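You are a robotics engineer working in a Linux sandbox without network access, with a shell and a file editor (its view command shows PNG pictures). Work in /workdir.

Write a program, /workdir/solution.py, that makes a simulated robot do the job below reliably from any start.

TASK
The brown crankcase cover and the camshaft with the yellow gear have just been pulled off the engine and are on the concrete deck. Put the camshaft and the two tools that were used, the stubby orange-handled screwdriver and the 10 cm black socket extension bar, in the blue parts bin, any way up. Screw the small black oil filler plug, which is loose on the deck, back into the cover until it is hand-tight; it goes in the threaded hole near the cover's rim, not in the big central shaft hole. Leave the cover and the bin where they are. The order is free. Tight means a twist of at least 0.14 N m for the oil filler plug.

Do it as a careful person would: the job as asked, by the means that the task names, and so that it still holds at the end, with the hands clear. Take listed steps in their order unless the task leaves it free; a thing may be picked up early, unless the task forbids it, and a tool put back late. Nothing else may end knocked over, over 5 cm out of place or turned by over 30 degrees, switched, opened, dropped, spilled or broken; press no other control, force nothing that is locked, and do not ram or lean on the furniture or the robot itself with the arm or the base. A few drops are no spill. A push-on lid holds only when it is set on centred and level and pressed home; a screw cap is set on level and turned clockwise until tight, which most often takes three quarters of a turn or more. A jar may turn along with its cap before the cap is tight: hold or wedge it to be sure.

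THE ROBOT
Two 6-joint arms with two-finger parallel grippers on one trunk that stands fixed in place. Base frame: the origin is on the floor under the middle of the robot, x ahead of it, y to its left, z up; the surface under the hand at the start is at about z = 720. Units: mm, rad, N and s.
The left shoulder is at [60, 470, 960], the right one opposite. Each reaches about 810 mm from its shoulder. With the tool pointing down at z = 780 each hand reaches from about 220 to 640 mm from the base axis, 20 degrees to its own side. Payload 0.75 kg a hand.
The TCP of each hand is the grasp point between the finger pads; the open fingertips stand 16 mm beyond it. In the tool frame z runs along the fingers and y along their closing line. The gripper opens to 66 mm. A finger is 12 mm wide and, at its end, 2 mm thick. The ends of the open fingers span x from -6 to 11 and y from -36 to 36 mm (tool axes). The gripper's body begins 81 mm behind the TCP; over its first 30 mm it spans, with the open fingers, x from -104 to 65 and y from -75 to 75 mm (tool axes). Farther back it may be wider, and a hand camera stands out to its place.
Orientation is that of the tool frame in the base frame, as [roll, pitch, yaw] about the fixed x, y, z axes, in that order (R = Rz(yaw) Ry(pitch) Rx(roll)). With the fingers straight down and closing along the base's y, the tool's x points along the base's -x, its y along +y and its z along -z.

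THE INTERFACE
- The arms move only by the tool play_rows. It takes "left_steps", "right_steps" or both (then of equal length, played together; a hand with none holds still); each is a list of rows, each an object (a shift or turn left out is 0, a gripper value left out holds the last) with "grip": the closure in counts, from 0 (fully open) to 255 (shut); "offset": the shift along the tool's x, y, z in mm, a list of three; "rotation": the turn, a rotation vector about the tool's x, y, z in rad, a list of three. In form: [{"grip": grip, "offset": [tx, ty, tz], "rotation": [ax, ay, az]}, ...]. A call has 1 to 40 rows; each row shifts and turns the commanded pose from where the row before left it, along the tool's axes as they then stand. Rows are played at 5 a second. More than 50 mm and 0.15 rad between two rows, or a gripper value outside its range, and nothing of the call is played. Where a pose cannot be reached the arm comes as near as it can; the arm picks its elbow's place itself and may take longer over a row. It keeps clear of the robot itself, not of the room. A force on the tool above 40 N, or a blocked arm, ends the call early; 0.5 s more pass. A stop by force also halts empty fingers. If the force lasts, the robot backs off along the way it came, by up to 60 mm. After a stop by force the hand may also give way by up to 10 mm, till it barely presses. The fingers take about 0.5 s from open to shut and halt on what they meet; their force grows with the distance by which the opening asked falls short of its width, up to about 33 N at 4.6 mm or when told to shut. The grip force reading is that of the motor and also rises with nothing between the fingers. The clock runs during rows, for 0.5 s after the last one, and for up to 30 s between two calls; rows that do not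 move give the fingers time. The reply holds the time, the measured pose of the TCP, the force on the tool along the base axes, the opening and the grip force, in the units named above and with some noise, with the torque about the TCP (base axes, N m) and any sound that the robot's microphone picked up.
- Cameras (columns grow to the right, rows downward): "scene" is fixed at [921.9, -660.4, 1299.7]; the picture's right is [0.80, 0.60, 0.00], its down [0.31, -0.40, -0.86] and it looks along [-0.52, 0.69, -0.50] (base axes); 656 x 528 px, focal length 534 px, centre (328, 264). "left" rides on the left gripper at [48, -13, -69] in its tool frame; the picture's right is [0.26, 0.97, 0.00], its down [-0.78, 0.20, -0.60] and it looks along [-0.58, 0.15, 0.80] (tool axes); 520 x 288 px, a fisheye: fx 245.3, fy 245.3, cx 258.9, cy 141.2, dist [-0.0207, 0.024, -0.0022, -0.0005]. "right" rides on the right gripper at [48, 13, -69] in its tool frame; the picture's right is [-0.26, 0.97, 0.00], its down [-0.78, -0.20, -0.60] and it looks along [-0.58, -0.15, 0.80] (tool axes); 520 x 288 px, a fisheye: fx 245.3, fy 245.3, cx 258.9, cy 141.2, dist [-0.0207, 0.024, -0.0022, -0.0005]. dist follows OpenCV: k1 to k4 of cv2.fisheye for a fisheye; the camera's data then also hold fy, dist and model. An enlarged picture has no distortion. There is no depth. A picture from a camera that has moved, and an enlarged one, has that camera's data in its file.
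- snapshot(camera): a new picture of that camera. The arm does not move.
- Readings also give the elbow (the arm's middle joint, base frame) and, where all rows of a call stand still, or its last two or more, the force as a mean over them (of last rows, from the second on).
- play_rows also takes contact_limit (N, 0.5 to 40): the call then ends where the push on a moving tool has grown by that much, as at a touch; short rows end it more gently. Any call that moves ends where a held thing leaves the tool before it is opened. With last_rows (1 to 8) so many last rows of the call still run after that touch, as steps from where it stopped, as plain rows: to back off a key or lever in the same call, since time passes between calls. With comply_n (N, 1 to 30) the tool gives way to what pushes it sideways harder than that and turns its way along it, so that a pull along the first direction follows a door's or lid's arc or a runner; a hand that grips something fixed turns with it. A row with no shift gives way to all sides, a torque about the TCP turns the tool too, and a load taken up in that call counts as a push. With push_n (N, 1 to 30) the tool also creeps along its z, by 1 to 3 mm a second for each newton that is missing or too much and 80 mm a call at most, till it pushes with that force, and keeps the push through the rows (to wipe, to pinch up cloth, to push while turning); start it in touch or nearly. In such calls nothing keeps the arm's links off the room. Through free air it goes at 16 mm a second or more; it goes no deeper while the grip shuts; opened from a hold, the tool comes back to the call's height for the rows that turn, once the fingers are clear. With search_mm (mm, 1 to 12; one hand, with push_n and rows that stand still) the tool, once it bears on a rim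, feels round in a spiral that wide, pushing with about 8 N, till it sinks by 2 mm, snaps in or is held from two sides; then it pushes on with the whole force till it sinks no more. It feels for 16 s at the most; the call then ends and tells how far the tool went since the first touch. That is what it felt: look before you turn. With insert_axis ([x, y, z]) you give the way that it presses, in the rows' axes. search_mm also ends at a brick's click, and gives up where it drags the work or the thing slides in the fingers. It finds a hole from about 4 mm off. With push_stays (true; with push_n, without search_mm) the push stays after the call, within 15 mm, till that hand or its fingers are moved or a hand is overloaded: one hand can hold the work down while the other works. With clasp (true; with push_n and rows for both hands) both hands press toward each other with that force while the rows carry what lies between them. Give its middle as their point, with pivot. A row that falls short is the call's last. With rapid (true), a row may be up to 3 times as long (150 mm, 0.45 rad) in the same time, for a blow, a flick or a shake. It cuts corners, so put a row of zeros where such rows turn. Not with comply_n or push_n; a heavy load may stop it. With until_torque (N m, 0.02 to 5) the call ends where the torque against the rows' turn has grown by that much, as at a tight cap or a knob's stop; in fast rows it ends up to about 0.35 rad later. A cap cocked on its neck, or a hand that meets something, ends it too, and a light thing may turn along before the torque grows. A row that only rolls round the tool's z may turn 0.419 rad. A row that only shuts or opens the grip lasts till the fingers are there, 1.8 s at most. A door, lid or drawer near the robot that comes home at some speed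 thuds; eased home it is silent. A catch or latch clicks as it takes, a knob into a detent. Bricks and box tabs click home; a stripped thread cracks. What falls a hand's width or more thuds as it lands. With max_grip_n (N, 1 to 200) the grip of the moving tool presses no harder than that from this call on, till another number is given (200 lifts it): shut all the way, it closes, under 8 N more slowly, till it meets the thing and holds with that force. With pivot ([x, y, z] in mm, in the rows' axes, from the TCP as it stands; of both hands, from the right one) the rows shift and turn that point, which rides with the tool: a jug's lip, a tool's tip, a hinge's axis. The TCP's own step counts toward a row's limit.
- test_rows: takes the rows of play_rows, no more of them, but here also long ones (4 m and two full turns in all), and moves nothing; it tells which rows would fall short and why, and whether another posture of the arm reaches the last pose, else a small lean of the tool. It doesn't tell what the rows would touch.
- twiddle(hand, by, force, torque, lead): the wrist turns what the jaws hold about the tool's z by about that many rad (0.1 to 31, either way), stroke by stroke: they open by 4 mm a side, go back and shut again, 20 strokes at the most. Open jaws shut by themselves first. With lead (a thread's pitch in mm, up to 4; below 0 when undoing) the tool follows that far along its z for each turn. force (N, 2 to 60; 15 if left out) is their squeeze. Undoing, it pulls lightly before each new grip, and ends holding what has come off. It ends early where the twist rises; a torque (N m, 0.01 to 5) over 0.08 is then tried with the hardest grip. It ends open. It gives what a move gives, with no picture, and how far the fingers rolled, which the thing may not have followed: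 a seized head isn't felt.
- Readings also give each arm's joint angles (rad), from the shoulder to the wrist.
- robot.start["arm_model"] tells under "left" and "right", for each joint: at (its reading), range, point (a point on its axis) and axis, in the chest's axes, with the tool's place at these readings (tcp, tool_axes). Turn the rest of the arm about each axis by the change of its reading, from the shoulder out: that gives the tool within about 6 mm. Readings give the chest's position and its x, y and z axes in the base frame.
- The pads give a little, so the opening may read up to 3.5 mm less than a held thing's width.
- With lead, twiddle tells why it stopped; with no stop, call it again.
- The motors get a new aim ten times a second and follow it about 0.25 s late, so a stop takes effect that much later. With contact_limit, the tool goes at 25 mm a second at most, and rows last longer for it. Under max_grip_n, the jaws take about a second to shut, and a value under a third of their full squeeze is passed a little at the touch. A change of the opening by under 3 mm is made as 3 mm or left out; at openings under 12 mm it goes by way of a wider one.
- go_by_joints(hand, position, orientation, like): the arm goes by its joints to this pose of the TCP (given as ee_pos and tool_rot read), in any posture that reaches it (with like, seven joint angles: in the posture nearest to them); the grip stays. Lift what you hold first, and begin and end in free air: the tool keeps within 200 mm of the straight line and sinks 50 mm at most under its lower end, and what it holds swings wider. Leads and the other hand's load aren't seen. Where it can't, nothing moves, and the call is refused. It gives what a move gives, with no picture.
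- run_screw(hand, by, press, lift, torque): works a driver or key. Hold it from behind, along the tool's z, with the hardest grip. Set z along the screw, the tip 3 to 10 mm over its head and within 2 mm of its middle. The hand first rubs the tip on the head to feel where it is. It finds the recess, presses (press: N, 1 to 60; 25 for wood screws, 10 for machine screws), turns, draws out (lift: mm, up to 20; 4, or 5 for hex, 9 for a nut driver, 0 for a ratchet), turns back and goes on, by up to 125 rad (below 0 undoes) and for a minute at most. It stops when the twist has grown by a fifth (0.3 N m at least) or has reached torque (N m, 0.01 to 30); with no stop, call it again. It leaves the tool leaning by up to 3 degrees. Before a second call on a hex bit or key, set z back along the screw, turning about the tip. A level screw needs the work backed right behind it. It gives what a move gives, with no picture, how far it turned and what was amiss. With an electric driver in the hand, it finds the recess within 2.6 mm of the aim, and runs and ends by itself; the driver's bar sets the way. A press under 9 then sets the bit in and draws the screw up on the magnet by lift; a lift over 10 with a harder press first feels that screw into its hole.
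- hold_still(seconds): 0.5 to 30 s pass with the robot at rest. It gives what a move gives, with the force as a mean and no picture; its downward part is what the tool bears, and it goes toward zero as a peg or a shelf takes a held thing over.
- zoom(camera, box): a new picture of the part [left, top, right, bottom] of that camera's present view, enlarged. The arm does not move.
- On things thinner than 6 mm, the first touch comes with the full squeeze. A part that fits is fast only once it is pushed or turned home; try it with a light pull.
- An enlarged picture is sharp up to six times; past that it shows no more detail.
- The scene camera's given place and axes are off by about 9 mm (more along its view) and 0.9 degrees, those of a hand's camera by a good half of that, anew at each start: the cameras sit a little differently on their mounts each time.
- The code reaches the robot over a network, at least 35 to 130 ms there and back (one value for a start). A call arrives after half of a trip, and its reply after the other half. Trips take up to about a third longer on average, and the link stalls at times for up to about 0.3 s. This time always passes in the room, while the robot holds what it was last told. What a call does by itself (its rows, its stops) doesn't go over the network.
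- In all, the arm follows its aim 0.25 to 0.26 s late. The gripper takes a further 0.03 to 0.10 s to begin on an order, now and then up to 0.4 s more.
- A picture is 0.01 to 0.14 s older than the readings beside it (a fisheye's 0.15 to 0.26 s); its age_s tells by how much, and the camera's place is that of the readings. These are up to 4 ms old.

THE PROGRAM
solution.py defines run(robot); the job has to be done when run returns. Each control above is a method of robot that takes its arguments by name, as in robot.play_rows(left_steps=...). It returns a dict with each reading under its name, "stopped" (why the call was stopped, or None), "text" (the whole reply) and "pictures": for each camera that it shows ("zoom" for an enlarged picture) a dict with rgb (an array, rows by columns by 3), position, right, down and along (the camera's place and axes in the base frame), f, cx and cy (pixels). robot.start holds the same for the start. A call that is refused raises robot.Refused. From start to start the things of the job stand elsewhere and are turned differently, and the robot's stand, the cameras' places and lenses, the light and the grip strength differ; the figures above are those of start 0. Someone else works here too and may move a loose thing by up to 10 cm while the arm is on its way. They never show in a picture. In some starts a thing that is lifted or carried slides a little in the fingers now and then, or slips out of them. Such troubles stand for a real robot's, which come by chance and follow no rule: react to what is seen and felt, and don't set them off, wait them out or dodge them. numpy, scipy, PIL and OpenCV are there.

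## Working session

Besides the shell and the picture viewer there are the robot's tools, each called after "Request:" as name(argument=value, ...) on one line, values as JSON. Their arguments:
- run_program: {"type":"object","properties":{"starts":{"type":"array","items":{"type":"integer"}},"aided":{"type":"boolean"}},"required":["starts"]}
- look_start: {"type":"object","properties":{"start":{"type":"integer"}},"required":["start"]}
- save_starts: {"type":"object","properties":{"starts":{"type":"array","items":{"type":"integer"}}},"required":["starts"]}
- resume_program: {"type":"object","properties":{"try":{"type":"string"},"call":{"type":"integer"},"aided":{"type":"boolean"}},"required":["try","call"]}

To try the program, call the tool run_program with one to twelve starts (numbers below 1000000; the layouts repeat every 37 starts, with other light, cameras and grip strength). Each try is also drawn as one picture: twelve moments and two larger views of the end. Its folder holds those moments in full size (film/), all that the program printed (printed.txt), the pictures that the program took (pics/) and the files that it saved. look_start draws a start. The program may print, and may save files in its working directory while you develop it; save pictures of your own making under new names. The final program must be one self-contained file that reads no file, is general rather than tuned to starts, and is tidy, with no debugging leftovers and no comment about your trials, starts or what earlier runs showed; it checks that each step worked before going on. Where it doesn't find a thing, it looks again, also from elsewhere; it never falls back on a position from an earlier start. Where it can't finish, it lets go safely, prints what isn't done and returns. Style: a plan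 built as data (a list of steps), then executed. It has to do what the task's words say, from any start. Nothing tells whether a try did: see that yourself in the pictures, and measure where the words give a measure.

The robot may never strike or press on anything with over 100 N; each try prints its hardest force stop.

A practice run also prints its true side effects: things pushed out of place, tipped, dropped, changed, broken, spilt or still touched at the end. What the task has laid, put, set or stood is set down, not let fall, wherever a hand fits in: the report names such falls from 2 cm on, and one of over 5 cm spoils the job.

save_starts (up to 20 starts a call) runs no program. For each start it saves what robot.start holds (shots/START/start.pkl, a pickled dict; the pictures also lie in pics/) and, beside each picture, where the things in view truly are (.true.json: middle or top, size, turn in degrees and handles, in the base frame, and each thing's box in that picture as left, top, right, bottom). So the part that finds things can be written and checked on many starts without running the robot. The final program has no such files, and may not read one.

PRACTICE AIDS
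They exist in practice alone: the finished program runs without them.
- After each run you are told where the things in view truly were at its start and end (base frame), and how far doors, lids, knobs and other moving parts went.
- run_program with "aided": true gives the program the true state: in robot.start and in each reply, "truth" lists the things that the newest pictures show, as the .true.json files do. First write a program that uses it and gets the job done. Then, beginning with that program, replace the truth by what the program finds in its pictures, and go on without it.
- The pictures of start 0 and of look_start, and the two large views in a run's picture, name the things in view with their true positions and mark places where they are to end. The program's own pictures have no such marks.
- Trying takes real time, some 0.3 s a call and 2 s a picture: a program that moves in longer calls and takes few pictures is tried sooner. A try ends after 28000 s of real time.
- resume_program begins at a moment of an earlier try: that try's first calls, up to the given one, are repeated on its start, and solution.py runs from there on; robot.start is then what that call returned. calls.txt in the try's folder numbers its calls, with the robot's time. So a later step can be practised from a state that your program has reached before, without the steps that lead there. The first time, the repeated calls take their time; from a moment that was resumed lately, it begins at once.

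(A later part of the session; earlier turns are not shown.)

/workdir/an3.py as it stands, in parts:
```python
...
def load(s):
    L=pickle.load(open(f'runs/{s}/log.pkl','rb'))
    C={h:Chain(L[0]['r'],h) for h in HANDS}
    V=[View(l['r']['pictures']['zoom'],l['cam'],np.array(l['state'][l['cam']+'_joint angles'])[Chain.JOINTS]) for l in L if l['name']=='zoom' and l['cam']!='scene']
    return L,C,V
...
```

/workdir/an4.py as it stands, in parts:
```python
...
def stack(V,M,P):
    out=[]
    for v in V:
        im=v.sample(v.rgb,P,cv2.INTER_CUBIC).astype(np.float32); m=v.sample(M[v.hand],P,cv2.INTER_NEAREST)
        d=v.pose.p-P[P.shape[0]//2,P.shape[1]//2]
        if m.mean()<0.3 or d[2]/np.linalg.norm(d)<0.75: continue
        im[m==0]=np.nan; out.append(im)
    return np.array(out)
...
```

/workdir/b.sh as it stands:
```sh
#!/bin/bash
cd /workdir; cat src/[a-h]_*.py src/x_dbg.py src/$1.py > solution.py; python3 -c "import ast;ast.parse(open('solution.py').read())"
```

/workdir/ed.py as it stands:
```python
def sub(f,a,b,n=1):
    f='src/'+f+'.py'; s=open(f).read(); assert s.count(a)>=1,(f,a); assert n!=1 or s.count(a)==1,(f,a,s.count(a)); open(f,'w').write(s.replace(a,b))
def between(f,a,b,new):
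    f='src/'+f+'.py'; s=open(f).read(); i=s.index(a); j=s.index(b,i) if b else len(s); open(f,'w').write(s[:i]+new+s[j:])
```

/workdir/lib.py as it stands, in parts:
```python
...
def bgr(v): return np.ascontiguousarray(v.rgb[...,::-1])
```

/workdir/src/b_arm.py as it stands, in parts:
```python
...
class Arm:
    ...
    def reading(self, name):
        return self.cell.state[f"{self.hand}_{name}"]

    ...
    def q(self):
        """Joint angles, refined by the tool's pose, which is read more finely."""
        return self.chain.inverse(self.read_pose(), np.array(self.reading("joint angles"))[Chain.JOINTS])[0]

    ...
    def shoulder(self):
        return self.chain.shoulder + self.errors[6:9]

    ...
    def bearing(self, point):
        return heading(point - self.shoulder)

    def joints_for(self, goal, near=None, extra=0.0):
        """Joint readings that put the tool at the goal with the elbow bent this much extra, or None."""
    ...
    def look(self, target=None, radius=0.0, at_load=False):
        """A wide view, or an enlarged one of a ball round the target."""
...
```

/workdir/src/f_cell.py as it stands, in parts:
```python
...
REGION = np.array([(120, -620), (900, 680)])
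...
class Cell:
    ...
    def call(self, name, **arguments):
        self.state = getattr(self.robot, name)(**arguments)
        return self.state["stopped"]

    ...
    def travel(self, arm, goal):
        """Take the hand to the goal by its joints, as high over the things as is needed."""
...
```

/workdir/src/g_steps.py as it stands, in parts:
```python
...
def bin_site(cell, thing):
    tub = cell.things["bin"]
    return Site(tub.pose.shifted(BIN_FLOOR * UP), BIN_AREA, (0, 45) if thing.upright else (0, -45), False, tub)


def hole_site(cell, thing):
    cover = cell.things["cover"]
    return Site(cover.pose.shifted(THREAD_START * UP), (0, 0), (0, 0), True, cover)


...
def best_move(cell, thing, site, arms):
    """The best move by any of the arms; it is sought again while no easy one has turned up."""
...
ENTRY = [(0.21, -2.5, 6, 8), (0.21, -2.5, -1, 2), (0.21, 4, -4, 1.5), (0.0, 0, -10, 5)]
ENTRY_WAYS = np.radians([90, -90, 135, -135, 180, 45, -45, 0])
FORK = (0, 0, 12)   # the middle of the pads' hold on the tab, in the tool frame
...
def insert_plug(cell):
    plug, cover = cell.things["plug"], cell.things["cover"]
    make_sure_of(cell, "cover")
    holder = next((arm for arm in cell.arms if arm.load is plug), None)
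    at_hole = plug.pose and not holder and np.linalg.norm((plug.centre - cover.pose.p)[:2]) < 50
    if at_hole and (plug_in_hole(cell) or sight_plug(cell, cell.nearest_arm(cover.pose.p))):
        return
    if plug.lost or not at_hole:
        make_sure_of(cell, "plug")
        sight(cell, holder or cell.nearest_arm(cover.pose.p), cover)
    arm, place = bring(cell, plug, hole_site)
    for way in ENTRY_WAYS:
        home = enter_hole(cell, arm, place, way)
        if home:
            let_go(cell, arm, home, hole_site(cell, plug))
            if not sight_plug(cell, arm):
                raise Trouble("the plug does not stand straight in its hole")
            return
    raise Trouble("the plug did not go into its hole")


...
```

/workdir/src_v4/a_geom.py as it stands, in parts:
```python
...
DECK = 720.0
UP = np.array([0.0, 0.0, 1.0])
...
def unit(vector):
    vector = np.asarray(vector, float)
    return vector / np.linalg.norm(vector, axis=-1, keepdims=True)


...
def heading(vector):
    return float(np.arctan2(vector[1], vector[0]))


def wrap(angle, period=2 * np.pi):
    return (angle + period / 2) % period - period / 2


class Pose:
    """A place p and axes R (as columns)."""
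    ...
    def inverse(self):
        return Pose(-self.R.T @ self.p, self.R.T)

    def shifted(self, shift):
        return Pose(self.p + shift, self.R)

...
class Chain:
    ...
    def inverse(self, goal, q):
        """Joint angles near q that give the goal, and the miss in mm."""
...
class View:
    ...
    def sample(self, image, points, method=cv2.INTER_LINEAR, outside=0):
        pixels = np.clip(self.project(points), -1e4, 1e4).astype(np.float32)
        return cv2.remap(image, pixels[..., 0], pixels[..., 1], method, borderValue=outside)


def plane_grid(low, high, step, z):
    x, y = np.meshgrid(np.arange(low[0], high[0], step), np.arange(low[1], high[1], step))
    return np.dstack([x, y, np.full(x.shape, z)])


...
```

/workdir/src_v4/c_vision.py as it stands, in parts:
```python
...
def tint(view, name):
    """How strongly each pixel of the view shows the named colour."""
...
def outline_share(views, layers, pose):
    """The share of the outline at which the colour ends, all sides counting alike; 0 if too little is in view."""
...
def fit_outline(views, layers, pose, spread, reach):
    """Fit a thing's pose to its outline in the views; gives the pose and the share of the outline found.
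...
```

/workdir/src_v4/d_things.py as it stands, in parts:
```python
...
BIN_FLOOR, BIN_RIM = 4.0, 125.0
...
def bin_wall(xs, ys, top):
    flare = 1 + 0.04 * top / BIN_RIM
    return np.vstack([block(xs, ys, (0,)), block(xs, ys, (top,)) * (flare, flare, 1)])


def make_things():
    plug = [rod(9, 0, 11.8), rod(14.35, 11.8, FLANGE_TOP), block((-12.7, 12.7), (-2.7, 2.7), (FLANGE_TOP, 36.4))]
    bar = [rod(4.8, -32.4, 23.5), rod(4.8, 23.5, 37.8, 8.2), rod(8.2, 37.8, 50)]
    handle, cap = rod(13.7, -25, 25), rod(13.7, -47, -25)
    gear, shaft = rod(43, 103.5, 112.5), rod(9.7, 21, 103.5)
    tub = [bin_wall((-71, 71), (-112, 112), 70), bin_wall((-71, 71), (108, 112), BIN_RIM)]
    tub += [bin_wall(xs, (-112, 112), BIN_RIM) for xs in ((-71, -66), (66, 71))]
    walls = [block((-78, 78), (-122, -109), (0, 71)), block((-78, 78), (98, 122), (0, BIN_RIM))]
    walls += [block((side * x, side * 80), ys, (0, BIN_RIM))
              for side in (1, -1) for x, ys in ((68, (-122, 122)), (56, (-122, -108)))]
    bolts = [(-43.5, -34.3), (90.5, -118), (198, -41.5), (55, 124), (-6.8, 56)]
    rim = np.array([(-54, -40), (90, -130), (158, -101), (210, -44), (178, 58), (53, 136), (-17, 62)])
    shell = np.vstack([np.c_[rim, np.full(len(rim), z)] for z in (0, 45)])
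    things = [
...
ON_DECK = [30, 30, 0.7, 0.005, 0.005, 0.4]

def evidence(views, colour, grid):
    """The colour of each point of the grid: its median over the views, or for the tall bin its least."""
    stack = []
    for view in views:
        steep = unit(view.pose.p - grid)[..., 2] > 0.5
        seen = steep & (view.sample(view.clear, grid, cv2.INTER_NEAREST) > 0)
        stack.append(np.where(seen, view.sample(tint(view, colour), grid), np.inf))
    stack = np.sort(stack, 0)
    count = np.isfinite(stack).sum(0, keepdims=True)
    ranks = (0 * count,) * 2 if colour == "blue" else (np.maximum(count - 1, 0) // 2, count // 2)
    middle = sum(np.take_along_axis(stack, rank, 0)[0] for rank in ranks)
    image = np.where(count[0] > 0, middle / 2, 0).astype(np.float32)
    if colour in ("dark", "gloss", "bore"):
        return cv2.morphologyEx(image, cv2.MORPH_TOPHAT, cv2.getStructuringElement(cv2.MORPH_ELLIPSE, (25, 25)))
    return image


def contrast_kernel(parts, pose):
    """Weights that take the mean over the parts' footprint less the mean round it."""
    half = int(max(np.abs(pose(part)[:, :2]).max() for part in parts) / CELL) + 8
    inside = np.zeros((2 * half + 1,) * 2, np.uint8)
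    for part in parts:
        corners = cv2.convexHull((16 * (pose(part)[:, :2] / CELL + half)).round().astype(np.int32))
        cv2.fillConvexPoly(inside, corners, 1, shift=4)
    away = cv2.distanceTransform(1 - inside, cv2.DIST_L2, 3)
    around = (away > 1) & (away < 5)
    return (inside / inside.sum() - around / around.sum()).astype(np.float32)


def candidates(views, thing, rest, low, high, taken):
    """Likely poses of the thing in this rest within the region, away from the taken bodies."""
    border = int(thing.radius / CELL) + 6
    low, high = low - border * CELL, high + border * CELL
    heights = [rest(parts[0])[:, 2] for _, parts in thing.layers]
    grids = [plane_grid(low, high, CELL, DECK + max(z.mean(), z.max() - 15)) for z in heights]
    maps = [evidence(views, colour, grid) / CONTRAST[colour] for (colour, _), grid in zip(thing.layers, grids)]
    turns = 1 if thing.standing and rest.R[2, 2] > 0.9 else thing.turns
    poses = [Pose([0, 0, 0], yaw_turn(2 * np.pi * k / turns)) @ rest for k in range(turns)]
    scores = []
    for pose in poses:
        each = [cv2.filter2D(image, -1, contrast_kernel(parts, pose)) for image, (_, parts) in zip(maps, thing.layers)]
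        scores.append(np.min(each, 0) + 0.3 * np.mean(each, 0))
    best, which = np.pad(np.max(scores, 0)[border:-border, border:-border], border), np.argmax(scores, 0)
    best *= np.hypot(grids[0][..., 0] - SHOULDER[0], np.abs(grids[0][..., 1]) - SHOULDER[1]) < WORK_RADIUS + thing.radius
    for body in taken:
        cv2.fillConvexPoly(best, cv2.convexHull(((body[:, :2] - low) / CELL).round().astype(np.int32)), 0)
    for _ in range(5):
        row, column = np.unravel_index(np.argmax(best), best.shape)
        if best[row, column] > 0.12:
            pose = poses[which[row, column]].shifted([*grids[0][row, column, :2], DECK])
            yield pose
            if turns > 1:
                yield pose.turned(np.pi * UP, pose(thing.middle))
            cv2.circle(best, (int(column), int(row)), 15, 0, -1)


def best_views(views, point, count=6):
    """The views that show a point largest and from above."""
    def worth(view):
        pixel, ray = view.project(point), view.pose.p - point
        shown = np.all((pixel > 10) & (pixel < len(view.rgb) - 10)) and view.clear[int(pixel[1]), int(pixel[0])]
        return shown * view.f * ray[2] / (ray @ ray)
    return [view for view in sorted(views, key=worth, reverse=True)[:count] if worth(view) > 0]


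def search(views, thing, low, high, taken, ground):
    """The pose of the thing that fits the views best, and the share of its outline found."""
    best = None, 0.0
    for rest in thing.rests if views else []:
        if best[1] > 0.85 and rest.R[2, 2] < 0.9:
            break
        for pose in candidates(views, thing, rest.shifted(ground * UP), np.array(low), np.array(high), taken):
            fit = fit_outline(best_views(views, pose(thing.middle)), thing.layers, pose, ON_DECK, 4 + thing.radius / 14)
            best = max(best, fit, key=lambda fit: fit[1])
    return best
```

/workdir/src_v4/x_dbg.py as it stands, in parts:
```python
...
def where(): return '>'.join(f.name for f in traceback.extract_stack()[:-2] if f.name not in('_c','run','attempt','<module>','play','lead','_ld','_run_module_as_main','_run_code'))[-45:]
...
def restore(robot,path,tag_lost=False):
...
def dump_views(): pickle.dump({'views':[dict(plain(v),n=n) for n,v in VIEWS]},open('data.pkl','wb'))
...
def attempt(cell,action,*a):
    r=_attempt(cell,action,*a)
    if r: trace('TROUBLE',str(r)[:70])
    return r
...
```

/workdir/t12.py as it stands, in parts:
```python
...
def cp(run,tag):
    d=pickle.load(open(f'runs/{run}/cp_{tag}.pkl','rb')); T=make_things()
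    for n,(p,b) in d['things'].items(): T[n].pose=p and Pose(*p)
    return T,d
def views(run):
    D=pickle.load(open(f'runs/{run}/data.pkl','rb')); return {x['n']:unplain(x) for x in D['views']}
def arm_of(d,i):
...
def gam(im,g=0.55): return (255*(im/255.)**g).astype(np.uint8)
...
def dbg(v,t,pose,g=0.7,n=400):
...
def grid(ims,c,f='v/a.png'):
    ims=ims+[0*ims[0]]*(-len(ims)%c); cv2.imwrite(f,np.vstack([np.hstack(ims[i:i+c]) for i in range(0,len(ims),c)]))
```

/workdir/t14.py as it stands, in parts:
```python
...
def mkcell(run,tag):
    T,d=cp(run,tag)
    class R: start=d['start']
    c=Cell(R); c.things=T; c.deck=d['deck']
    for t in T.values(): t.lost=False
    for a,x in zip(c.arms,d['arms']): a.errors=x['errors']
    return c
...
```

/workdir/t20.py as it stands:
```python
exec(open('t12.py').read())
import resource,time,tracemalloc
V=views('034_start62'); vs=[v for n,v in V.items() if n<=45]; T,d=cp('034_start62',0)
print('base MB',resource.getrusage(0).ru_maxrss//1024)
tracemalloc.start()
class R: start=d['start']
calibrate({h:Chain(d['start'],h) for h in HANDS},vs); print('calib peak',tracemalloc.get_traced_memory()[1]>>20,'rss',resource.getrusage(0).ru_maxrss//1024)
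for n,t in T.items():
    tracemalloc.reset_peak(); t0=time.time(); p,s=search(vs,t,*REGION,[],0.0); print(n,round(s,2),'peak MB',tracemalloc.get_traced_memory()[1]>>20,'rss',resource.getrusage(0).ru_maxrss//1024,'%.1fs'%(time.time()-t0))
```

```bash
cd /workdir && python3 - <<'E'
from ed import *
between('d_things','    scores = []\n','    best *= np.hypot','''    best, which = np.zeros_like(maps[0]), np.zeros(maps[0].shape, int)
    for k, pose in enumerate(poses):
        each = [cv2.filter2D(image, -1, contrast_kernel(parts, pose)) for image, (_, parts) in zip(maps, thing.layers)]
        score = np.min(each, 0) + 0.3 * np.mean(each, 0)
        which[score > best] = k
        best = np.maximum(best, score)
    best = np.pad(best[border:-border, border:-border], border)
''')
between('d_things','    stack = []\n','    count = np.isfinite','''    stack = np.empty((len(views), *grid.shape[:2]), np.float32)
    for layer, view in zip(stack, views):
        steep = unit(view.pose.p - grid)[..., 2] > 0.5
        seen = steep & (view.sample(view.clear, grid, cv2.INTER_NEAREST) > 0)
        layer[:] = np.where(seen, view.sample(tint(view, colour), grid), np.inf)
    stack.sort(0)
''')
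E
OMP_NUM_THREADS=1 OPENBLAS_NUM_THREADS=1 python3 t20.py; cat t14.py | head -20
```

```text
base MB 190
calib peak 115 rss 568
cover 0.87 peak MB 128 rss 568 13.3s
bin 0.23 peak MB 125 rss 568 4.3s
camshaft 0.98 peak MB 127 rss 568 1.4s
screwdriver 0.91 peak MB 169 rss 568 3.1s
bar 0.93 peak MB 160 rss 568 2.9s
plug 0.99 peak MB 156 rss 568 4.1s
exec(open('t12.py').read())
def trace(*a): pass
def mkcell(run,tag):
    T,d=cp(run,tag)
    class R: start=d['start']
    c=Cell(R); c.things=T; c.deck=d['deck']
    for t in T.values(): t.lost=False
    for a,x in zip(c.arms,d['arms']): a.errors=x['errors']
    return c
if __name__=='__main__':
  for s in (14,29,20,31,6,17):
    c=mkcell(f'023_start{s}',4); p=c.things['plug']; a=min(c.arms,key=lambda a:np.linalg.norm(a.shoulder-p.centre)); o=f'{s} {a.hand} {p.pose.p} foot {a.errors[6:9]} '
    for b in(.3,.45,.6):
        for lean in np.radians(range(70)):
            q=a.joints_for(straddle(p,lean,a.bearing(p.centre),8.5-7.5*lean,12+2*lean),bend=b)
            if q is not None: break
        o+=f'| {b}: {np.degrees(lean):.0f} q4={q[4]:.2f} '
    print(o)
```

```bash
cd /workdir && cat > t21.py <<'E'
exec(open('t14.py').read().split("if __name__")[0])
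L=lambda P:round(np.degrees(np.arccos(min(1,-P.R[2,2]))))
for run in sys.argv[1:]:
    c=mkcell(run,3); p=c.things['plug']; site=hole_site(c,p); o=run
    for k in range(3):
        m=best_move(c,p,site,c.arms); a=m.arm; q=a.joints_for(m.place); w=m.place.p-200*m.place.R[:,2]-a.shoulder
        o+=f' | cost {m.cost:.1f} lean {L(m.place)} off {np.degrees(wrap(heading(m.place.R[:,2])-a.bearing(m.place.p))):.0f} q2 {q[2]:.2f} reach {np.linalg.norm(w):.0f} gq2 {a.joints_for(m.grasp)[2]:.2f}'
    print(o,flush=True)
E
OMP_NUM_THREADS=1 OPENBLAS_NUM_THREADS=1 python3 t21.py 034_start{50,52,62} 026_start{14,29} 033_start{20,31}
```

```text
034_start50 | cost 2.4 lean 23 off 31 q2 1.11 reach 543 gq2 1.39 | cost 2.4 lean 23 off 23 q2 1.16 reach 537 gq2 1.39 | cost 2.4 lean 23 off 16 q2 1.18 reach 533 gq2 1.39
034_start52 | cost 2.4 lean 23 off 21 q2 1.24 reach 524 gq2 1.33 | cost 2.4 lean 23 off 20 q2 1.24 reach 524 gq2 1.33 | cost 2.4 lean 23 off -1 q2 1.27 reach 519 gq2 1.33
034_start62 | cost 2.4 lean 23 off -64 q2 1.57 reach 469 gq2 1.44 | cost 2.4 lean 23 off 34 q2 1.74 reach 435 gq2 1.44 | cost 2.4 lean 23 off 35 q2 1.73 reach 435 gq2 1.44
026_start14 | cost 9.7 lean 46 off -0 q2 0.77 reach 581 gq2 1.38 | cost 9.7 lean 46 off -0 q2 0.77 reach 581 gq2 1.38 | cost 9.7 lean 46 off 0 q2 0.77 reach 581 gq2 1.38Traceback (most recent call last):
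  File "/workdir/t21.py", line 6, in <module>
    m=best_move(c,p,site,c.arms); a=m.arm; q=a.joints_for(m.place); w=m.place.p-200*m.place.R[:,2]-a.shoulder
                                    ^^^^^
AttributeError: 'NoneType' object has no attribute 'arm'
```

```bash
cd /workdir && python3 - <<'E'
from ed import *
sub('g_steps','''    for way in ENTRY_WAYS:
''','''    askew = heading(place.R[:, 2]) - arm.bearing(place.p)
    for way in sorted(ENTRY_WAYS, key=lambda way: abs(abs(way) - np.pi / 2) + 0.7 * np.cos(askew + way)):
''')
sub('g_steps','ENTRY_WAYS = np.radians([90, -90, 135, -135, 180, 45, -45, 0])','''# Ways to tilt it, from the way the hand leans; best is sideways and not away from the shoulder.
ENTRY_WAYS = np.radians(range(-135, 181, 45))''')
E
cat > t22.py <<'E'
exec(open('t12.py').read())
V=views('034_start62'); vs=[v for n,v in V.items() if n<=45]; T,d=cp('034_start62',1); t=T['bin']
bv=best_views(vs,t.centre)
print(fit_outline(bv,t.layers,t.pose,ON_DECK,8)[1], [round(outline_share([v],t.layers,t.pose),2) for v in bv])
g=plane_grid((400,-50),(900,450),1.25,DECK+110); e=evidence(vs,'blue',g)
for p in candidates(vs,t,t.rests[0],*REGION,[]): print(p.p,np.degrees(heading(p.R[:,0])).round(),round(fit_outline(best_views(vs,p(t.middle)),t.layers,p,ON_DECK,4+t.radius/14)[1],2))
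print(t.pose.p,np.degrees(heading(t.pose.R[:,0])))
ims=[dbg(v,t,t.pose,1.0) for v in bv[:5]]+[cv2.cvtColor((255*np.clip(e,0,1)).astype(np.uint8),cv2.COLOR_GRAY2BGR)]
grid(ims,3)
E
OMP_NUM_THREADS=1 OPENBLAS_NUM_THREADS=1 python3 t22.py
```

```text
0.932077226540626 [np.float64(0.8), np.float64(0.99), np.float64(0.86), np.float64(1.0), np.float64(0.93), np.float64(1.0)]
[674. 220. 720.] -135.0 0.23
[674. 220. 720.] 45.0 0.2
[662. 248. 720.] -128.0 0.08
[662. 248. 720.] 52.0 0.05
[704. 214. 720.] 53.0 0.22
[704. 214. 720.] -128.0 0.21
[632. 256. 720.] -135.0 0.02
[632. 256. 720.] 45.0 0.06
[706. 184. 720.] 45.0 0.08
[706. 184. 720.] -135.0 0.07
[634.8 185.8 720.3] -138.21654537438397
```

View /workdir/v/a.png

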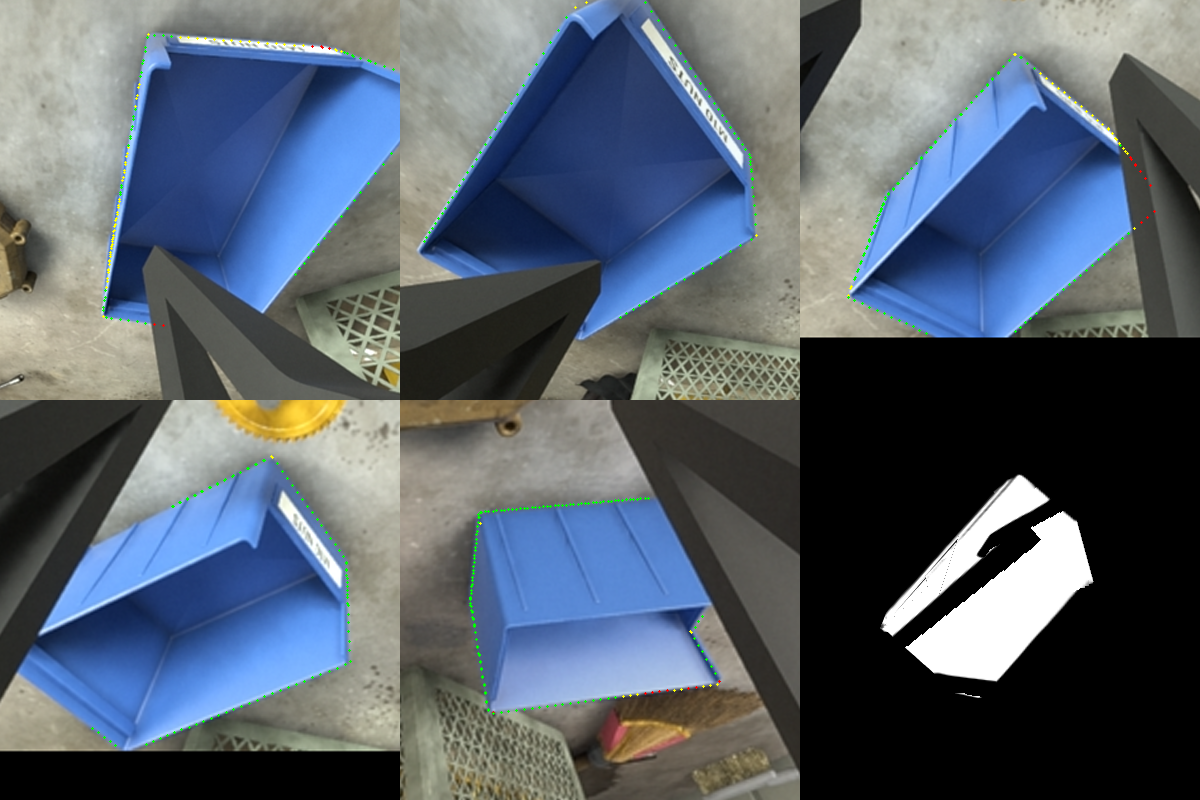

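```bash
cd /workdir && cat > t23.py <<'E'
exec(open('t12.py').read())
import os
src=open('src/d_things.py').read(); ev=src[src.index('def evidence'):src.index('def contrast_kernel')]
A=ev
B=ev.replace("(0 * count,) * 2","(count // 5,) * 2")
C=ev.replace("    return image\n","    return cv2.morphologyEx(image, cv2.MORPH_CLOSE, cv2.getStructuringElement(cv2.MORPH_ELLIPSE, (25, 25)))\n")
D=B.replace("    return image\n","    return cv2.morphologyEx(image, cv2.MORPH_CLOSE, cv2.getStructuringElement(cv2.MORPH_ELLIPSE, (25, 25)))\n")
def one(run):
    V=views(run); vs=[v for n,v in V.items() if n<=45]; T,d=cp(run,2); t=T['bin']; o=run
    for code in (A,B,C,D):
        exec(code,globals()); cs=list(candidates(vs,t,t.rests[0],*REGION,[])); o+=' | %3.0f'%np.linalg.norm(cs[0].p-t.pose.p)
        b=max((fit_outline(best_views(vs,p(t.middle)),t.layers,p,ON_DECK,4+t.radius/14) for p in cs[:6]),key=lambda f:f[1]); o+=' %.2f'%b[1]
    return o
from multiprocessing import Pool
runs=[r[5:-9] for r in sorted(glob.glob('runs/0[23][3-6]_*/cp_2.pkl')) if os.path.exists(r[:-8]+'data.pkl')]
for o in Pool(2).imap(one,runs): print(o,flush=True)
E
OMP_NUM_THREADS=1 OPENBLAS_NUM_THREADS=1 python3 t23.py
```

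```text
023_start0 | 100 0.97 | 100 0.97 | 100 0.97 | 100 0.97
023_start1 |   4 0.92 |  52 0.44 |   3 0.92 |  52 0.44
023_start14 |  14 0.97 |  13 0.97 |  12 0.97 |  20 0.97
023_start17 |  52 0.98 |  49 0.98 |  10 0.98 |  20 0.98
023_start20 |  50 0.95 |  46 0.36 |  50 0.95 |  46 0.36
023_start29 |   4 0.96 |   4 0.96 |   3 0.96 |  12 0.97
023_start31 |  83 0.87 |  50 0.40 |   7 0.83 |  50 0.40
023_start6 |  89 0.97 |  22 0.97 |  15 0.97 |  22 0.97
026_start14 |  14 0.98 |  14 0.98 |  12 0.98 |  20 0.98
026_start16 |   5 0.86 |   4 0.87 |   2 0.87 |   3 0.87
026_start17 |  53 0.98 |  49 0.98 |  11 0.98 |  21 0.98
026_start20 |  51 0.94 |  47 0.36 |  51 0.94 |  47 0.36
026_start29 |   4 0.97 |   4 0.97 |   3 0.97 |   8 0.97
026_start8 |  21 0.93 |  21 0.93 |  12 0.93 |  25 0.93
033_start1 |   5 0.92 |  51 0.44 |   2 0.92 |  51 0.44
033_start10 | 153 0.96 | 153 0.43 | 153 0.96 | 153 0.43
033_start18 |  23 0.97 |  23 0.97 |  23 0.97 |  23 0.97
033_start20 |  50 0.94 |  47 0.35 |  50 0.94 |  48 0.36
033_start23 |  54 0.14 |  56 0.95 |  13 0.95 |  57 0.93
033_start31 |  83 0.58 |  51 0.39 |   7 0.83 |  51 0.39
034_start40 | 109 0.16 | 109 0.39 | 109 0.16 | 109 0.39
034_start42 |  96 0.43 |  98 0.43 |  97 0.94 |  98 0.43
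034_start46 | 119 0.95 | 119 0.35 | 119 0.95 | 119 0.35
034_start50 |  99 0.24 |  99 0.98 |  16 0.98 |  22 0.98
034_start52 |  56 0.19 |  58 0.16 |  47 0.96 |  52 0.96
034_start58 |  27 0.95 |  23 0.95 |  20 0.95 |  24 0.95
034_start61 |  55 0.96 |  62 0.97 |  56 0.96 |  64 0.97
034_start62 |  52 0.23 |  51 0.94 |   5 0.94 |   6 0.94
034_start65 |  48 0.27 |  47 0.30 |  21 0.94 |  20 0.94
```

```bash
cd /workdir && python3 - <<'E'
from ed import *
between('d_things','    if colour in ("dark", "gloss", "bore"):','def contrast_kernel','''    patch = cv2.getStructuringElement(cv2.MORPH_ELLIPSE, (25, 25))
    return cv2.morphologyEx(image, cv2.MORPH_CLOSE if colour == "blue" else cv2.MORPH_TOPHAT, patch) \\
        if colour not in ("yellow", "orange") else image


''')
between('d_things','    return cv2.morphologyEx(image, cv2.MORPH_CLOSE if','def contrast_kernel','''    if colour in ("dark", "gloss", "bore"):
        return cv2.morphologyEx(image, cv2.MORPH_TOPHAT, patch)
    return cv2.morphologyEx(image, cv2.MORPH_CLOSE, patch) if colour == "blue" else image


''')
E
cat > t22.py <<'E'
exec(open('t12.py').read())
ims=[]
for run in sys.argv[1:]:
    V=views(run); vs=[v for n,v in V.items() if n<=45]; T,d=cp(run,2); t=T['bin']
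    g=plane_grid((300,-100),(1100,700),2,DECK+55); e=cv2.cvtColor((200*np.clip(evidence(vs,'blue',g),0,1)).astype(np.uint8),cv2.COLOR_GRAY2BGR)
    P=lambda p:((p[...,:2]-(300,-100))/2).round().astype(np.int32)
    cv2.polylines(e,[cv2.convexHull(P(t.pose(t.layers[0][1][0])))],True,(0,255,0))
    for k,p in enumerate(list(candidates(vs,t,t.rests[0],*REGION,[]))[::2]): cv2.putText(e,str(k),tuple(map(int,P(p.p))),0,0.4,(0,0,255))
    for v in vs: cv2.circle(e,tuple(map(int,P(v.pose.p))),2,(255,255,0),-1)
    ims.append(e)
grid(ims,3)
E
OMP_NUM_THREADS=1 python3 t22.py 034_start{40,46,42,61} 033_start10 023_start0
```

```text
(no output)
```

View /workdir/v/a.png

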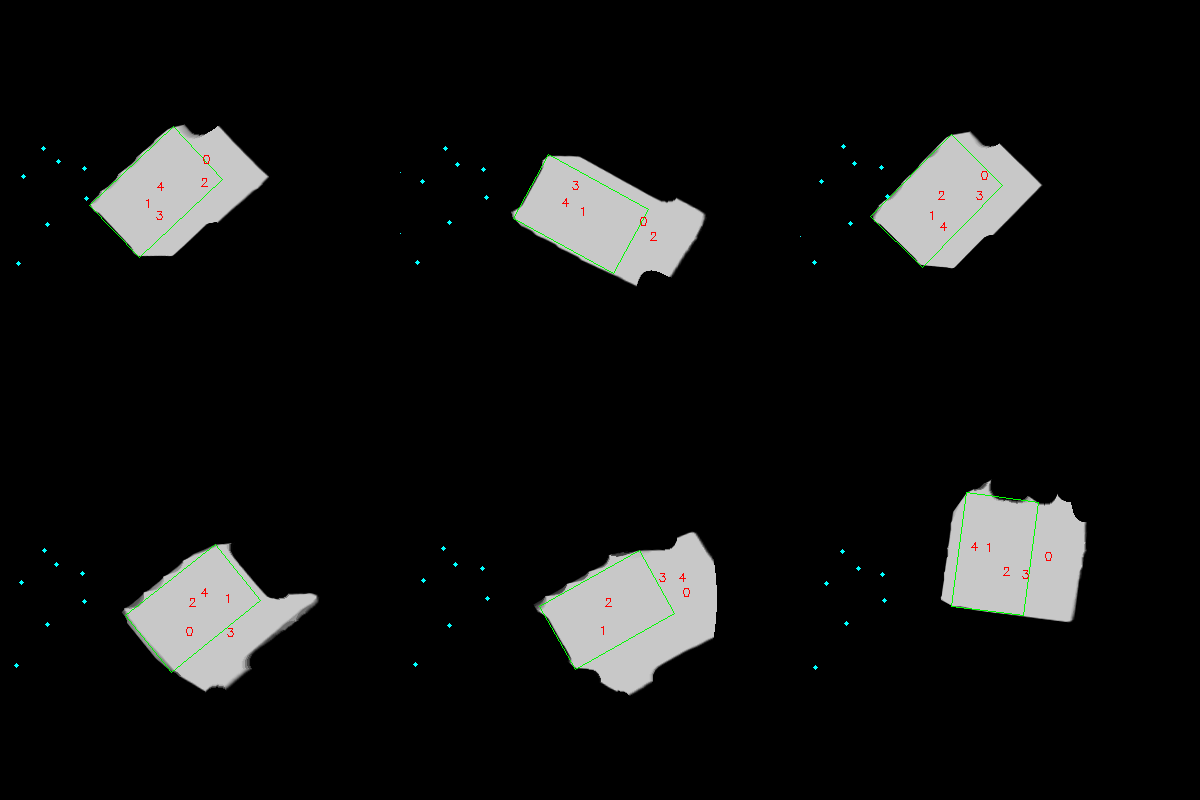

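```bash
cd /workdir && cat > t23.py <<'E'
exec(open('t12.py').read())
import os
src=open('src/d_things.py').read(); ev=src[src.index('def candidates'):src.index('def best_views')]
def one(run):
    V=views(run); vs=[v for n,v in V.items() if n<=45]; T,d=cp(run,2); t=T['bin']; o=run
    for z in (85,100,110):
        exec(ev.replace("max(z.mean(), z.max() - 15)",str(z)),globals()); cs=list(candidates(vs,t,t.rests[0],*REGION,[])); o+=' | %3.0f'%np.linalg.norm(cs[0].p-t.pose.p)
        f=[fit_outline(best_views(vs,p(t.middle)),t.layers,p,ON_DECK,4+t.radius/14)[1] for p in cs[:4]]; o+=' %.2f %.2f'%(max(f[:2]),max(f[2:]))
    return o
from multiprocessing import Pool
runs=[r[5:-9] for r in sorted(glob.glob('runs/0[23][3-6]_*/cp_2.pkl')) if os.path.exists(r[:-8]+'data.pkl')]
runs=list({r.split('start')[1]:r for r in runs}.values())
for o in Pool(2).imap(one,runs): print(o,flush=True)
E
OMP_NUM_THREADS=1 OPENBLAS_NUM_THREADS=1 python3 t23.py
```

```text
023_start0 |  43 0.64 0.97 |  41 0.18 0.97 |  43 0.28 0.26
033_start1 |   4 0.92 0.96 |   2 0.92 0.43 |   2 0.92 0.43
026_start14 |  21 0.98 0.27 |  26 0.98 0.98 |  16 0.98 0.98
026_start17 |  45 0.16 0.21 |  39 0.15 0.98 |  38 0.14 0.98
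033_start20 |  59 0.27 0.43 |  23 0.95 0.94 |  13 0.95 0.94
026_start29 |   7 0.96 0.41 |  11 0.97 0.40 |  16 0.97 0.99
033_start31 |  50 0.43 0.88 |  32 0.77 0.83 |   3 0.83 0.46
023_start6 |  24 0.97 0.42 |  28 0.97 0.96 |  31 0.98 0.97
026_start16 |  12 0.87 0.43 |  16 0.87 0.51 |  18 0.87 0.65
026_start8 |  27 0.93 0.93 |  35 0.93 0.93 |  37 0.93 0.38
033_start10 |  53 0.41 0.19 |  56 0.40 0.21 |  60 0.18 0.21
033_start18 |  36 0.26 0.96 |  42 0.44 0.24 |  42 0.44 0.24
033_start23 |  19 0.93 0.95 |  23 0.93 0.92 |  25 0.93 0.92
034_start40 |  79 0.11 0.19 |   5 0.91 0.33 |   5 0.91 0.33
034_start42 |  74 0.14 0.45 |  27 0.94 0.40 |  15 0.94 0.94
034_start46 |   9 0.95 0.43 |  14 0.95 0.45 |  17 0.96 0.42
034_start50 |  42 0.42 0.51 |  39 0.09 0.51 |  21 0.98 0.98
034_start52 |  18 0.96 0.27 |  26 0.96 0.96 |  18 0.96 0.15
034_start58 |  55 0.57 0.95 |  49 0.57 0.95 |  24 0.92 0.95
034_start61 |  18 0.97 0.50 |  29 0.97 0.38 |  20 0.97 0.97
034_start62 |  45 0.17 0.94 |   7 0.94 0.94 |   8 0.94 0.94
034_start65 |  45 0.53 0.26 |  46 0.40 0.22 |  51 0.42 0.22
```

```bash
cd /workdir && cat > t23.py <<'E'
exec(open('t12.py').read())
import os
src=open('src/d_things.py').read(); ev=src[src.index('def candidates'):src.index('def best_views')]
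def one(run):
    V=views(run); vs=[v for n,v in V.items() if n<=45]; T,d=cp(run,2); t=T['bin']; o=run.ljust(12)
    for z in (55,110):
        exec(ev.replace("max(z.mean(), z.max() - 15)",str(z)),globals()); cs=list(candidates(vs,t,t.rests[0],*REGION,[]))
        for r in (35,70):
            f=[fit_outline(best_views(vs,p(t.middle)),t.layers,p,ON_DECK,r) for p in cs[:6]]
            o+=' | '+''.join('#' if s>0.75 and np.linalg.norm(p.p-t.pose.p)<4 and p.R[:,0]@t.pose.R[:,0]>0.99 else '!' if s>0.65 else '.' for p,s in f)
    return o
from multiprocessing import Pool
runs=[r[5:-9] for r in sorted(glob.glob('runs/0[23][3-6]_*/cp_2.pkl')) if os.path.exists(r[:-8]+'data.pkl')]
runs=list({r.split('start')[1]:r for r in runs}.values())
for o in Pool(2).imap(one,runs): print(o,flush=True)
E
OMP_NUM_THREADS=1 OPENBLAS_NUM_THREADS=1 python3 t23.py
```

```text
023_start0   | ..#!.. | !##!.. | ..!#!# | ..!#!#
033_start1   | !#!#.. | !#!#.. | #!!#.# | #!!#!#
026_start14  | !#.... | !#.... | !#!#.. | !#!#..
026_start17  | !#.... | !#.... | ..#!#! | ..#!#!
033_start20  | ..!#.. | ..!#.. | #!#!!# | #!#!!#
026_start29  | #!#!.. | #!#!.# | #!!##! | #!!##!
033_start31  | .#.... | .#.#.. | .#.##. | .#.##.
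023_start6   | !#.... | !##!.. | #!!#.. | #!!#..
026_start16  | #.#... | #.#.#. | .##.#. | .##.#.
026_start8   | #!!#.. | #!!#.. | #!.##! | #!!##!
033_start10  | ....#! | ....#! | ....!# | ....!#
033_start18  | #!.... | #!.... | ..#!#! | ..#!#!
033_start23  | !#..!# | !#..!# | !#.##! | !#!##!
034_start40  | .....# | ....!# | #..... | #.....
034_start42  | ....#! | ....#! | #!#!.. | #!#!..
034_start46  | ..#!.. | ..#!.. | #!!##! | #!!##!
034_start50  | #!.... | #!.... | #!#!.. | #!#!..
034_start52  | ....!# | ....!# | #!.... | #!....
034_start58  | #!.... | #!.... | !##!.. | !##!..
034_start61  | ....!# | ....!# | !#!#.. | !#!#..
034_start62  | #!..#! | #!..#! | #!!#.. | #!!#..
034_start65  | #!.... | #!.... | ....#! | ....#!
```

```bash
cd /workdir && python3 - <<'E'
from ed import *
sub('d_things','tub = [bin_wall((-71, 71), (-112, 112), 70), bin_wall((-71, 71), (108, 112), BIN_RIM)]','tub = [bin_wall((-71, 71), (108, 112), BIN_RIM), bin_wall((-71, 71), (-112, 112), 70)]')
sub('d_things','''    best = None, 0.0
    for rest''','''    best = None, 0.0
    reach = 35 if thing.name == "bin" else 4 + thing.radius / 14
    for rest''')
sub('d_things','ON_DECK, 4 + thing.radius / 14)','ON_DECK, reach)')
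E
grep -n "layers\[0\]\[1\]\|layers\[:1\]" src/[a-h]_*.py
cat > t24.py <<'E'
exec(open('t12.py').read())
V=views('034_start62'); T,d=cp('034_start62',1); print(sorted(V)[40:52])
ims=[cv2.resize(gam(bgr(V[n]),0.8),(400,400)) for n in sorted(V) if 115<n<=146]
print([n for n in sorted(V) if 115<n<=146])
grid(ims,3)
E
python3 t24.py; sed -n '116,128p' runs/034_start62/calls.txt
```

```text
src/g_steps.py:72:    points = holder.pose(np.vstack(holder.layers[0][1]))
src/g_steps.py:73:    return holder.layers[:1], points.mean(0), np.linalg.norm(points - points.mean(0), axis=1).max()
[104, 105, 109, 110, 114, 115, 120, 133, 136, 139, 142, 145]
[120, 133, 136, 139, 142, 145]
116 148.1 s play_rows
117 149.4 s play_rows
118 156.8 s play_rows
119 158.1 s hold_still
120 158.5 s zoom
121 159.9 s play_rows
122 161.7 s play_rows
123 163.6 s play_rows
124 164.9 s play_rows
125 166.8 s play_rows
126 168.2 s hold_still
127 180.7 s play_rows
128 182.0 s hold_still
```

View /workdir/runs/034_start62/film.png

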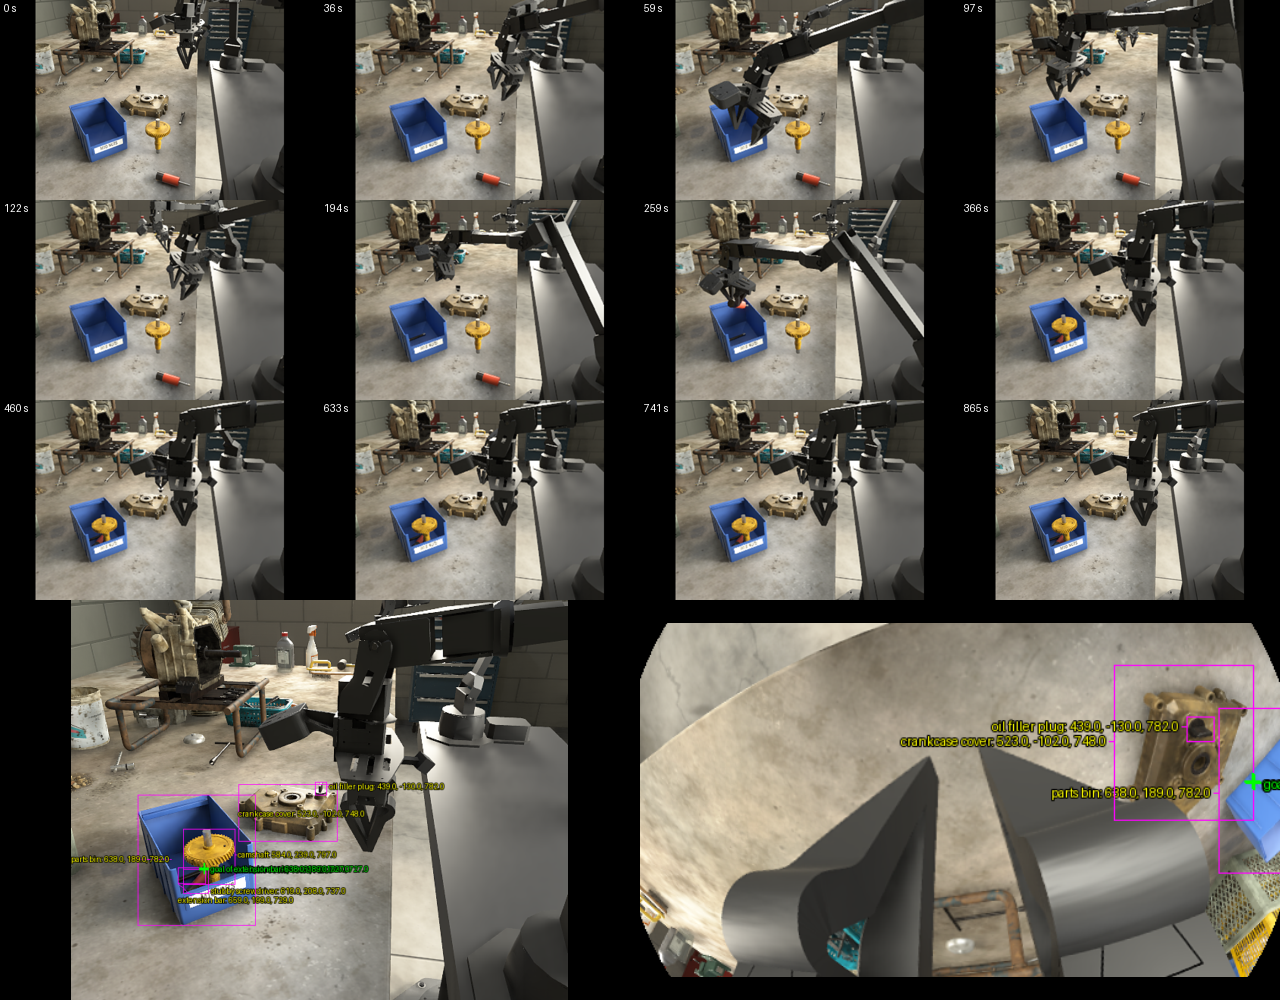

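```bash
cd /workdir && cat > src/x_exp14.py <<'E'
def run(robot):
    cell=restore(robot,'/workdir/runs/034_start62/cp_0.pkl')
    d=pickle.load(open('/workdir/runs/034_start62/cp_1.pkl','rb')); cell.things['bin'].pose=Pose(*d['things']['bin'][0])
    arm=cell.arms[0]; bar=cell.things['bar']; arm.aim=arm.q; arm.adrift=True
    arm.load=bar; arm.held=arm.pose.shifted(-30*UP).inverse()@bar.pose
    print('held',arm.held(bar.middle),arm.held.R[:,2],'w',arm.opening,'grip',arm.reading('grasp_force'))
    def tb(): 
        t=[t for t in cell.state.get('truth',[]) if t['name']=='extension bar']
        return t and (arm.pose.inverse()(t[0]['centre']),t[0]['tilt'])
    arm.look(arm.pose([0,0,10]),50,at_load=True); print(tb())
    move=best_move(cell,bar,bin_site(cell,bar),[arm])
    lead=arm.lead
    def slow(path,free=True):
        for k in range(0,len(path),6):
            lead(path[k:k+6],free); arm.look(arm.pose([0,0,10]),50,at_load=True); print(k,len(path),round(cell.state['time_s']),arm.pose.p,'w',arm.opening,'grip',arm.reading('grasp_force'),tb())
    arm.lead=slow
    print(attempt(cell,lambda c:c.travel(arm,move.place.shifted(140*UP))))
    for k in range(3):
        cell.call('hold_still',seconds=10); print(arm.opening,tb())
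    dump_views()
E
./b.sh x_exp14
```

```text
(no output)
```

Request:
resume_program(try="034_start62", call=126, aided=true)

```text
start 62: the program ran to its end; ended at 217 s after 16 calls; force stops 0; side effects: extension bar was dropped, not set down; extension bar was let fall 21 cm into its place; picture: runs/035_start62/film.png
truly, at the start (base frame, mm): camshaft middle [391.0, 228.0, 793.0], turned -179.0 degrees; parts bin top [638.0, 189.0, 724.0], turned -138.0 degrees; stubby screwdriver middle [320.0, 363.0, 734.0], turned 168.0 degrees; parts bin middle [638.0, 189.0, 782.0], turned -138.0 degrees; extension bar middle [319.0, -14.0, 729.0], turned 47.0 degrees; crankcase cover middle [518.0, -105.0, 748.0], turned -5.0 degrees
truly, at the end (base frame, mm): camshaft middle [391.0, 228.0, 793.0], turned -179.0 degrees; parts bin top [638.0, 189.0, 724.0], turned -138.0 degrees; stubby screwdriver middle [320.0, 363.0, 734.0], turned 168.0 degrees; parts bin middle [638.0, 189.0, 783.0], turned -138.0 degrees; extension bar middle [646.0, 210.0, 731.0], turned -122.0 degrees; crankcase cover middle [518.0, -105.0, 748.0], turned -5.0 degrees; parts bag middle [926.0, 261.0, 813.0], turned -98.0 degrees; parts bag middle [999.0, 282.0, 949.0], turned -93.0 degrees; parts bag middle [942.0, 380.0, 814.0], turned -98.0 degrees; oil filler plug middle [600.0, -290.0, 738.0], turned 0.0 degrees; parts bag middle [1020.0, 304.0, 932.0], turned -89.0 degrees; parts box middle [1020.0, 302.0, 893.0], turned -93.0 degrees
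held [-5.4 -0.6  9.2] [ 1.   0.  -0.1] w 9.2 grip 28.1
(array([-3.7, -3.9, 10.1]), 0)
0 42 173 [368.3   3.1 792.8] w 9.2 grip 27.7 (array([-5.4, -2.4,  9.8]), 4)
6 42 175 [424.4  30.6 829.8] w 9.2 grip 27.6 (array([-4.7,  0.3, 11.9]), 10)
12 42 178 [475.9  63.  864.9] w 9.2 grip 28.0 (array([-2.9,  1.5, 17.1]), 17)
18 42 180 [520.1 105.3 900.2] w 9.2 grip 28.0 (array([-0.3,  2.4, 17.5]), 25)
24 42 182 [560.8 154.7 935.7] w 9.2 grip 27.3 (array([ 1.6,  1.5, 18.1]), 33)
the left arm was stopped: stopped in row 7 (left hand): the held thing left the tool; the commanded pose is now the measured one
0.0 (array([-19.9, -37.1, 245.2]), 90)
0.0 (array([-19.7, -37.1, 245.2]), 90)
0.0 (array([-19.6, -37.1, 245.3]), 90)
```

```bash
cd /workdir && cat > t24.py <<'E'
exec(open('t12.py').read())
V=views('035_start62')
ims=[cv2.resize(gam(bgr(V[n]),0.6),(420,420)) for n in sorted(V)]
grid(ims,3)
E
python3 t24.py; cat runs/035_start62/calls.txt | tail -18 | tr '\n' ';'
```

```text
125 166.8 s play_rows;126 168.2 s hold_still;127 168.4 s zoom;128 170.8 s go_by_joints;129 173.0 s play_rows;130 173.2 s zoom;131 175.3 s play_rows;132 175.4 s zoom;133 177.6 s play_rows;134 177.7 s zoom;135 179.8 s play_rows;136 179.9 s zoom;137 182.0 s play_rows;138 182.2 s zoom;139 184.6 s play_rows;140 195.3 s hold_still;141 205.9 s hold_still;142 216.6 s hold_still;
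```

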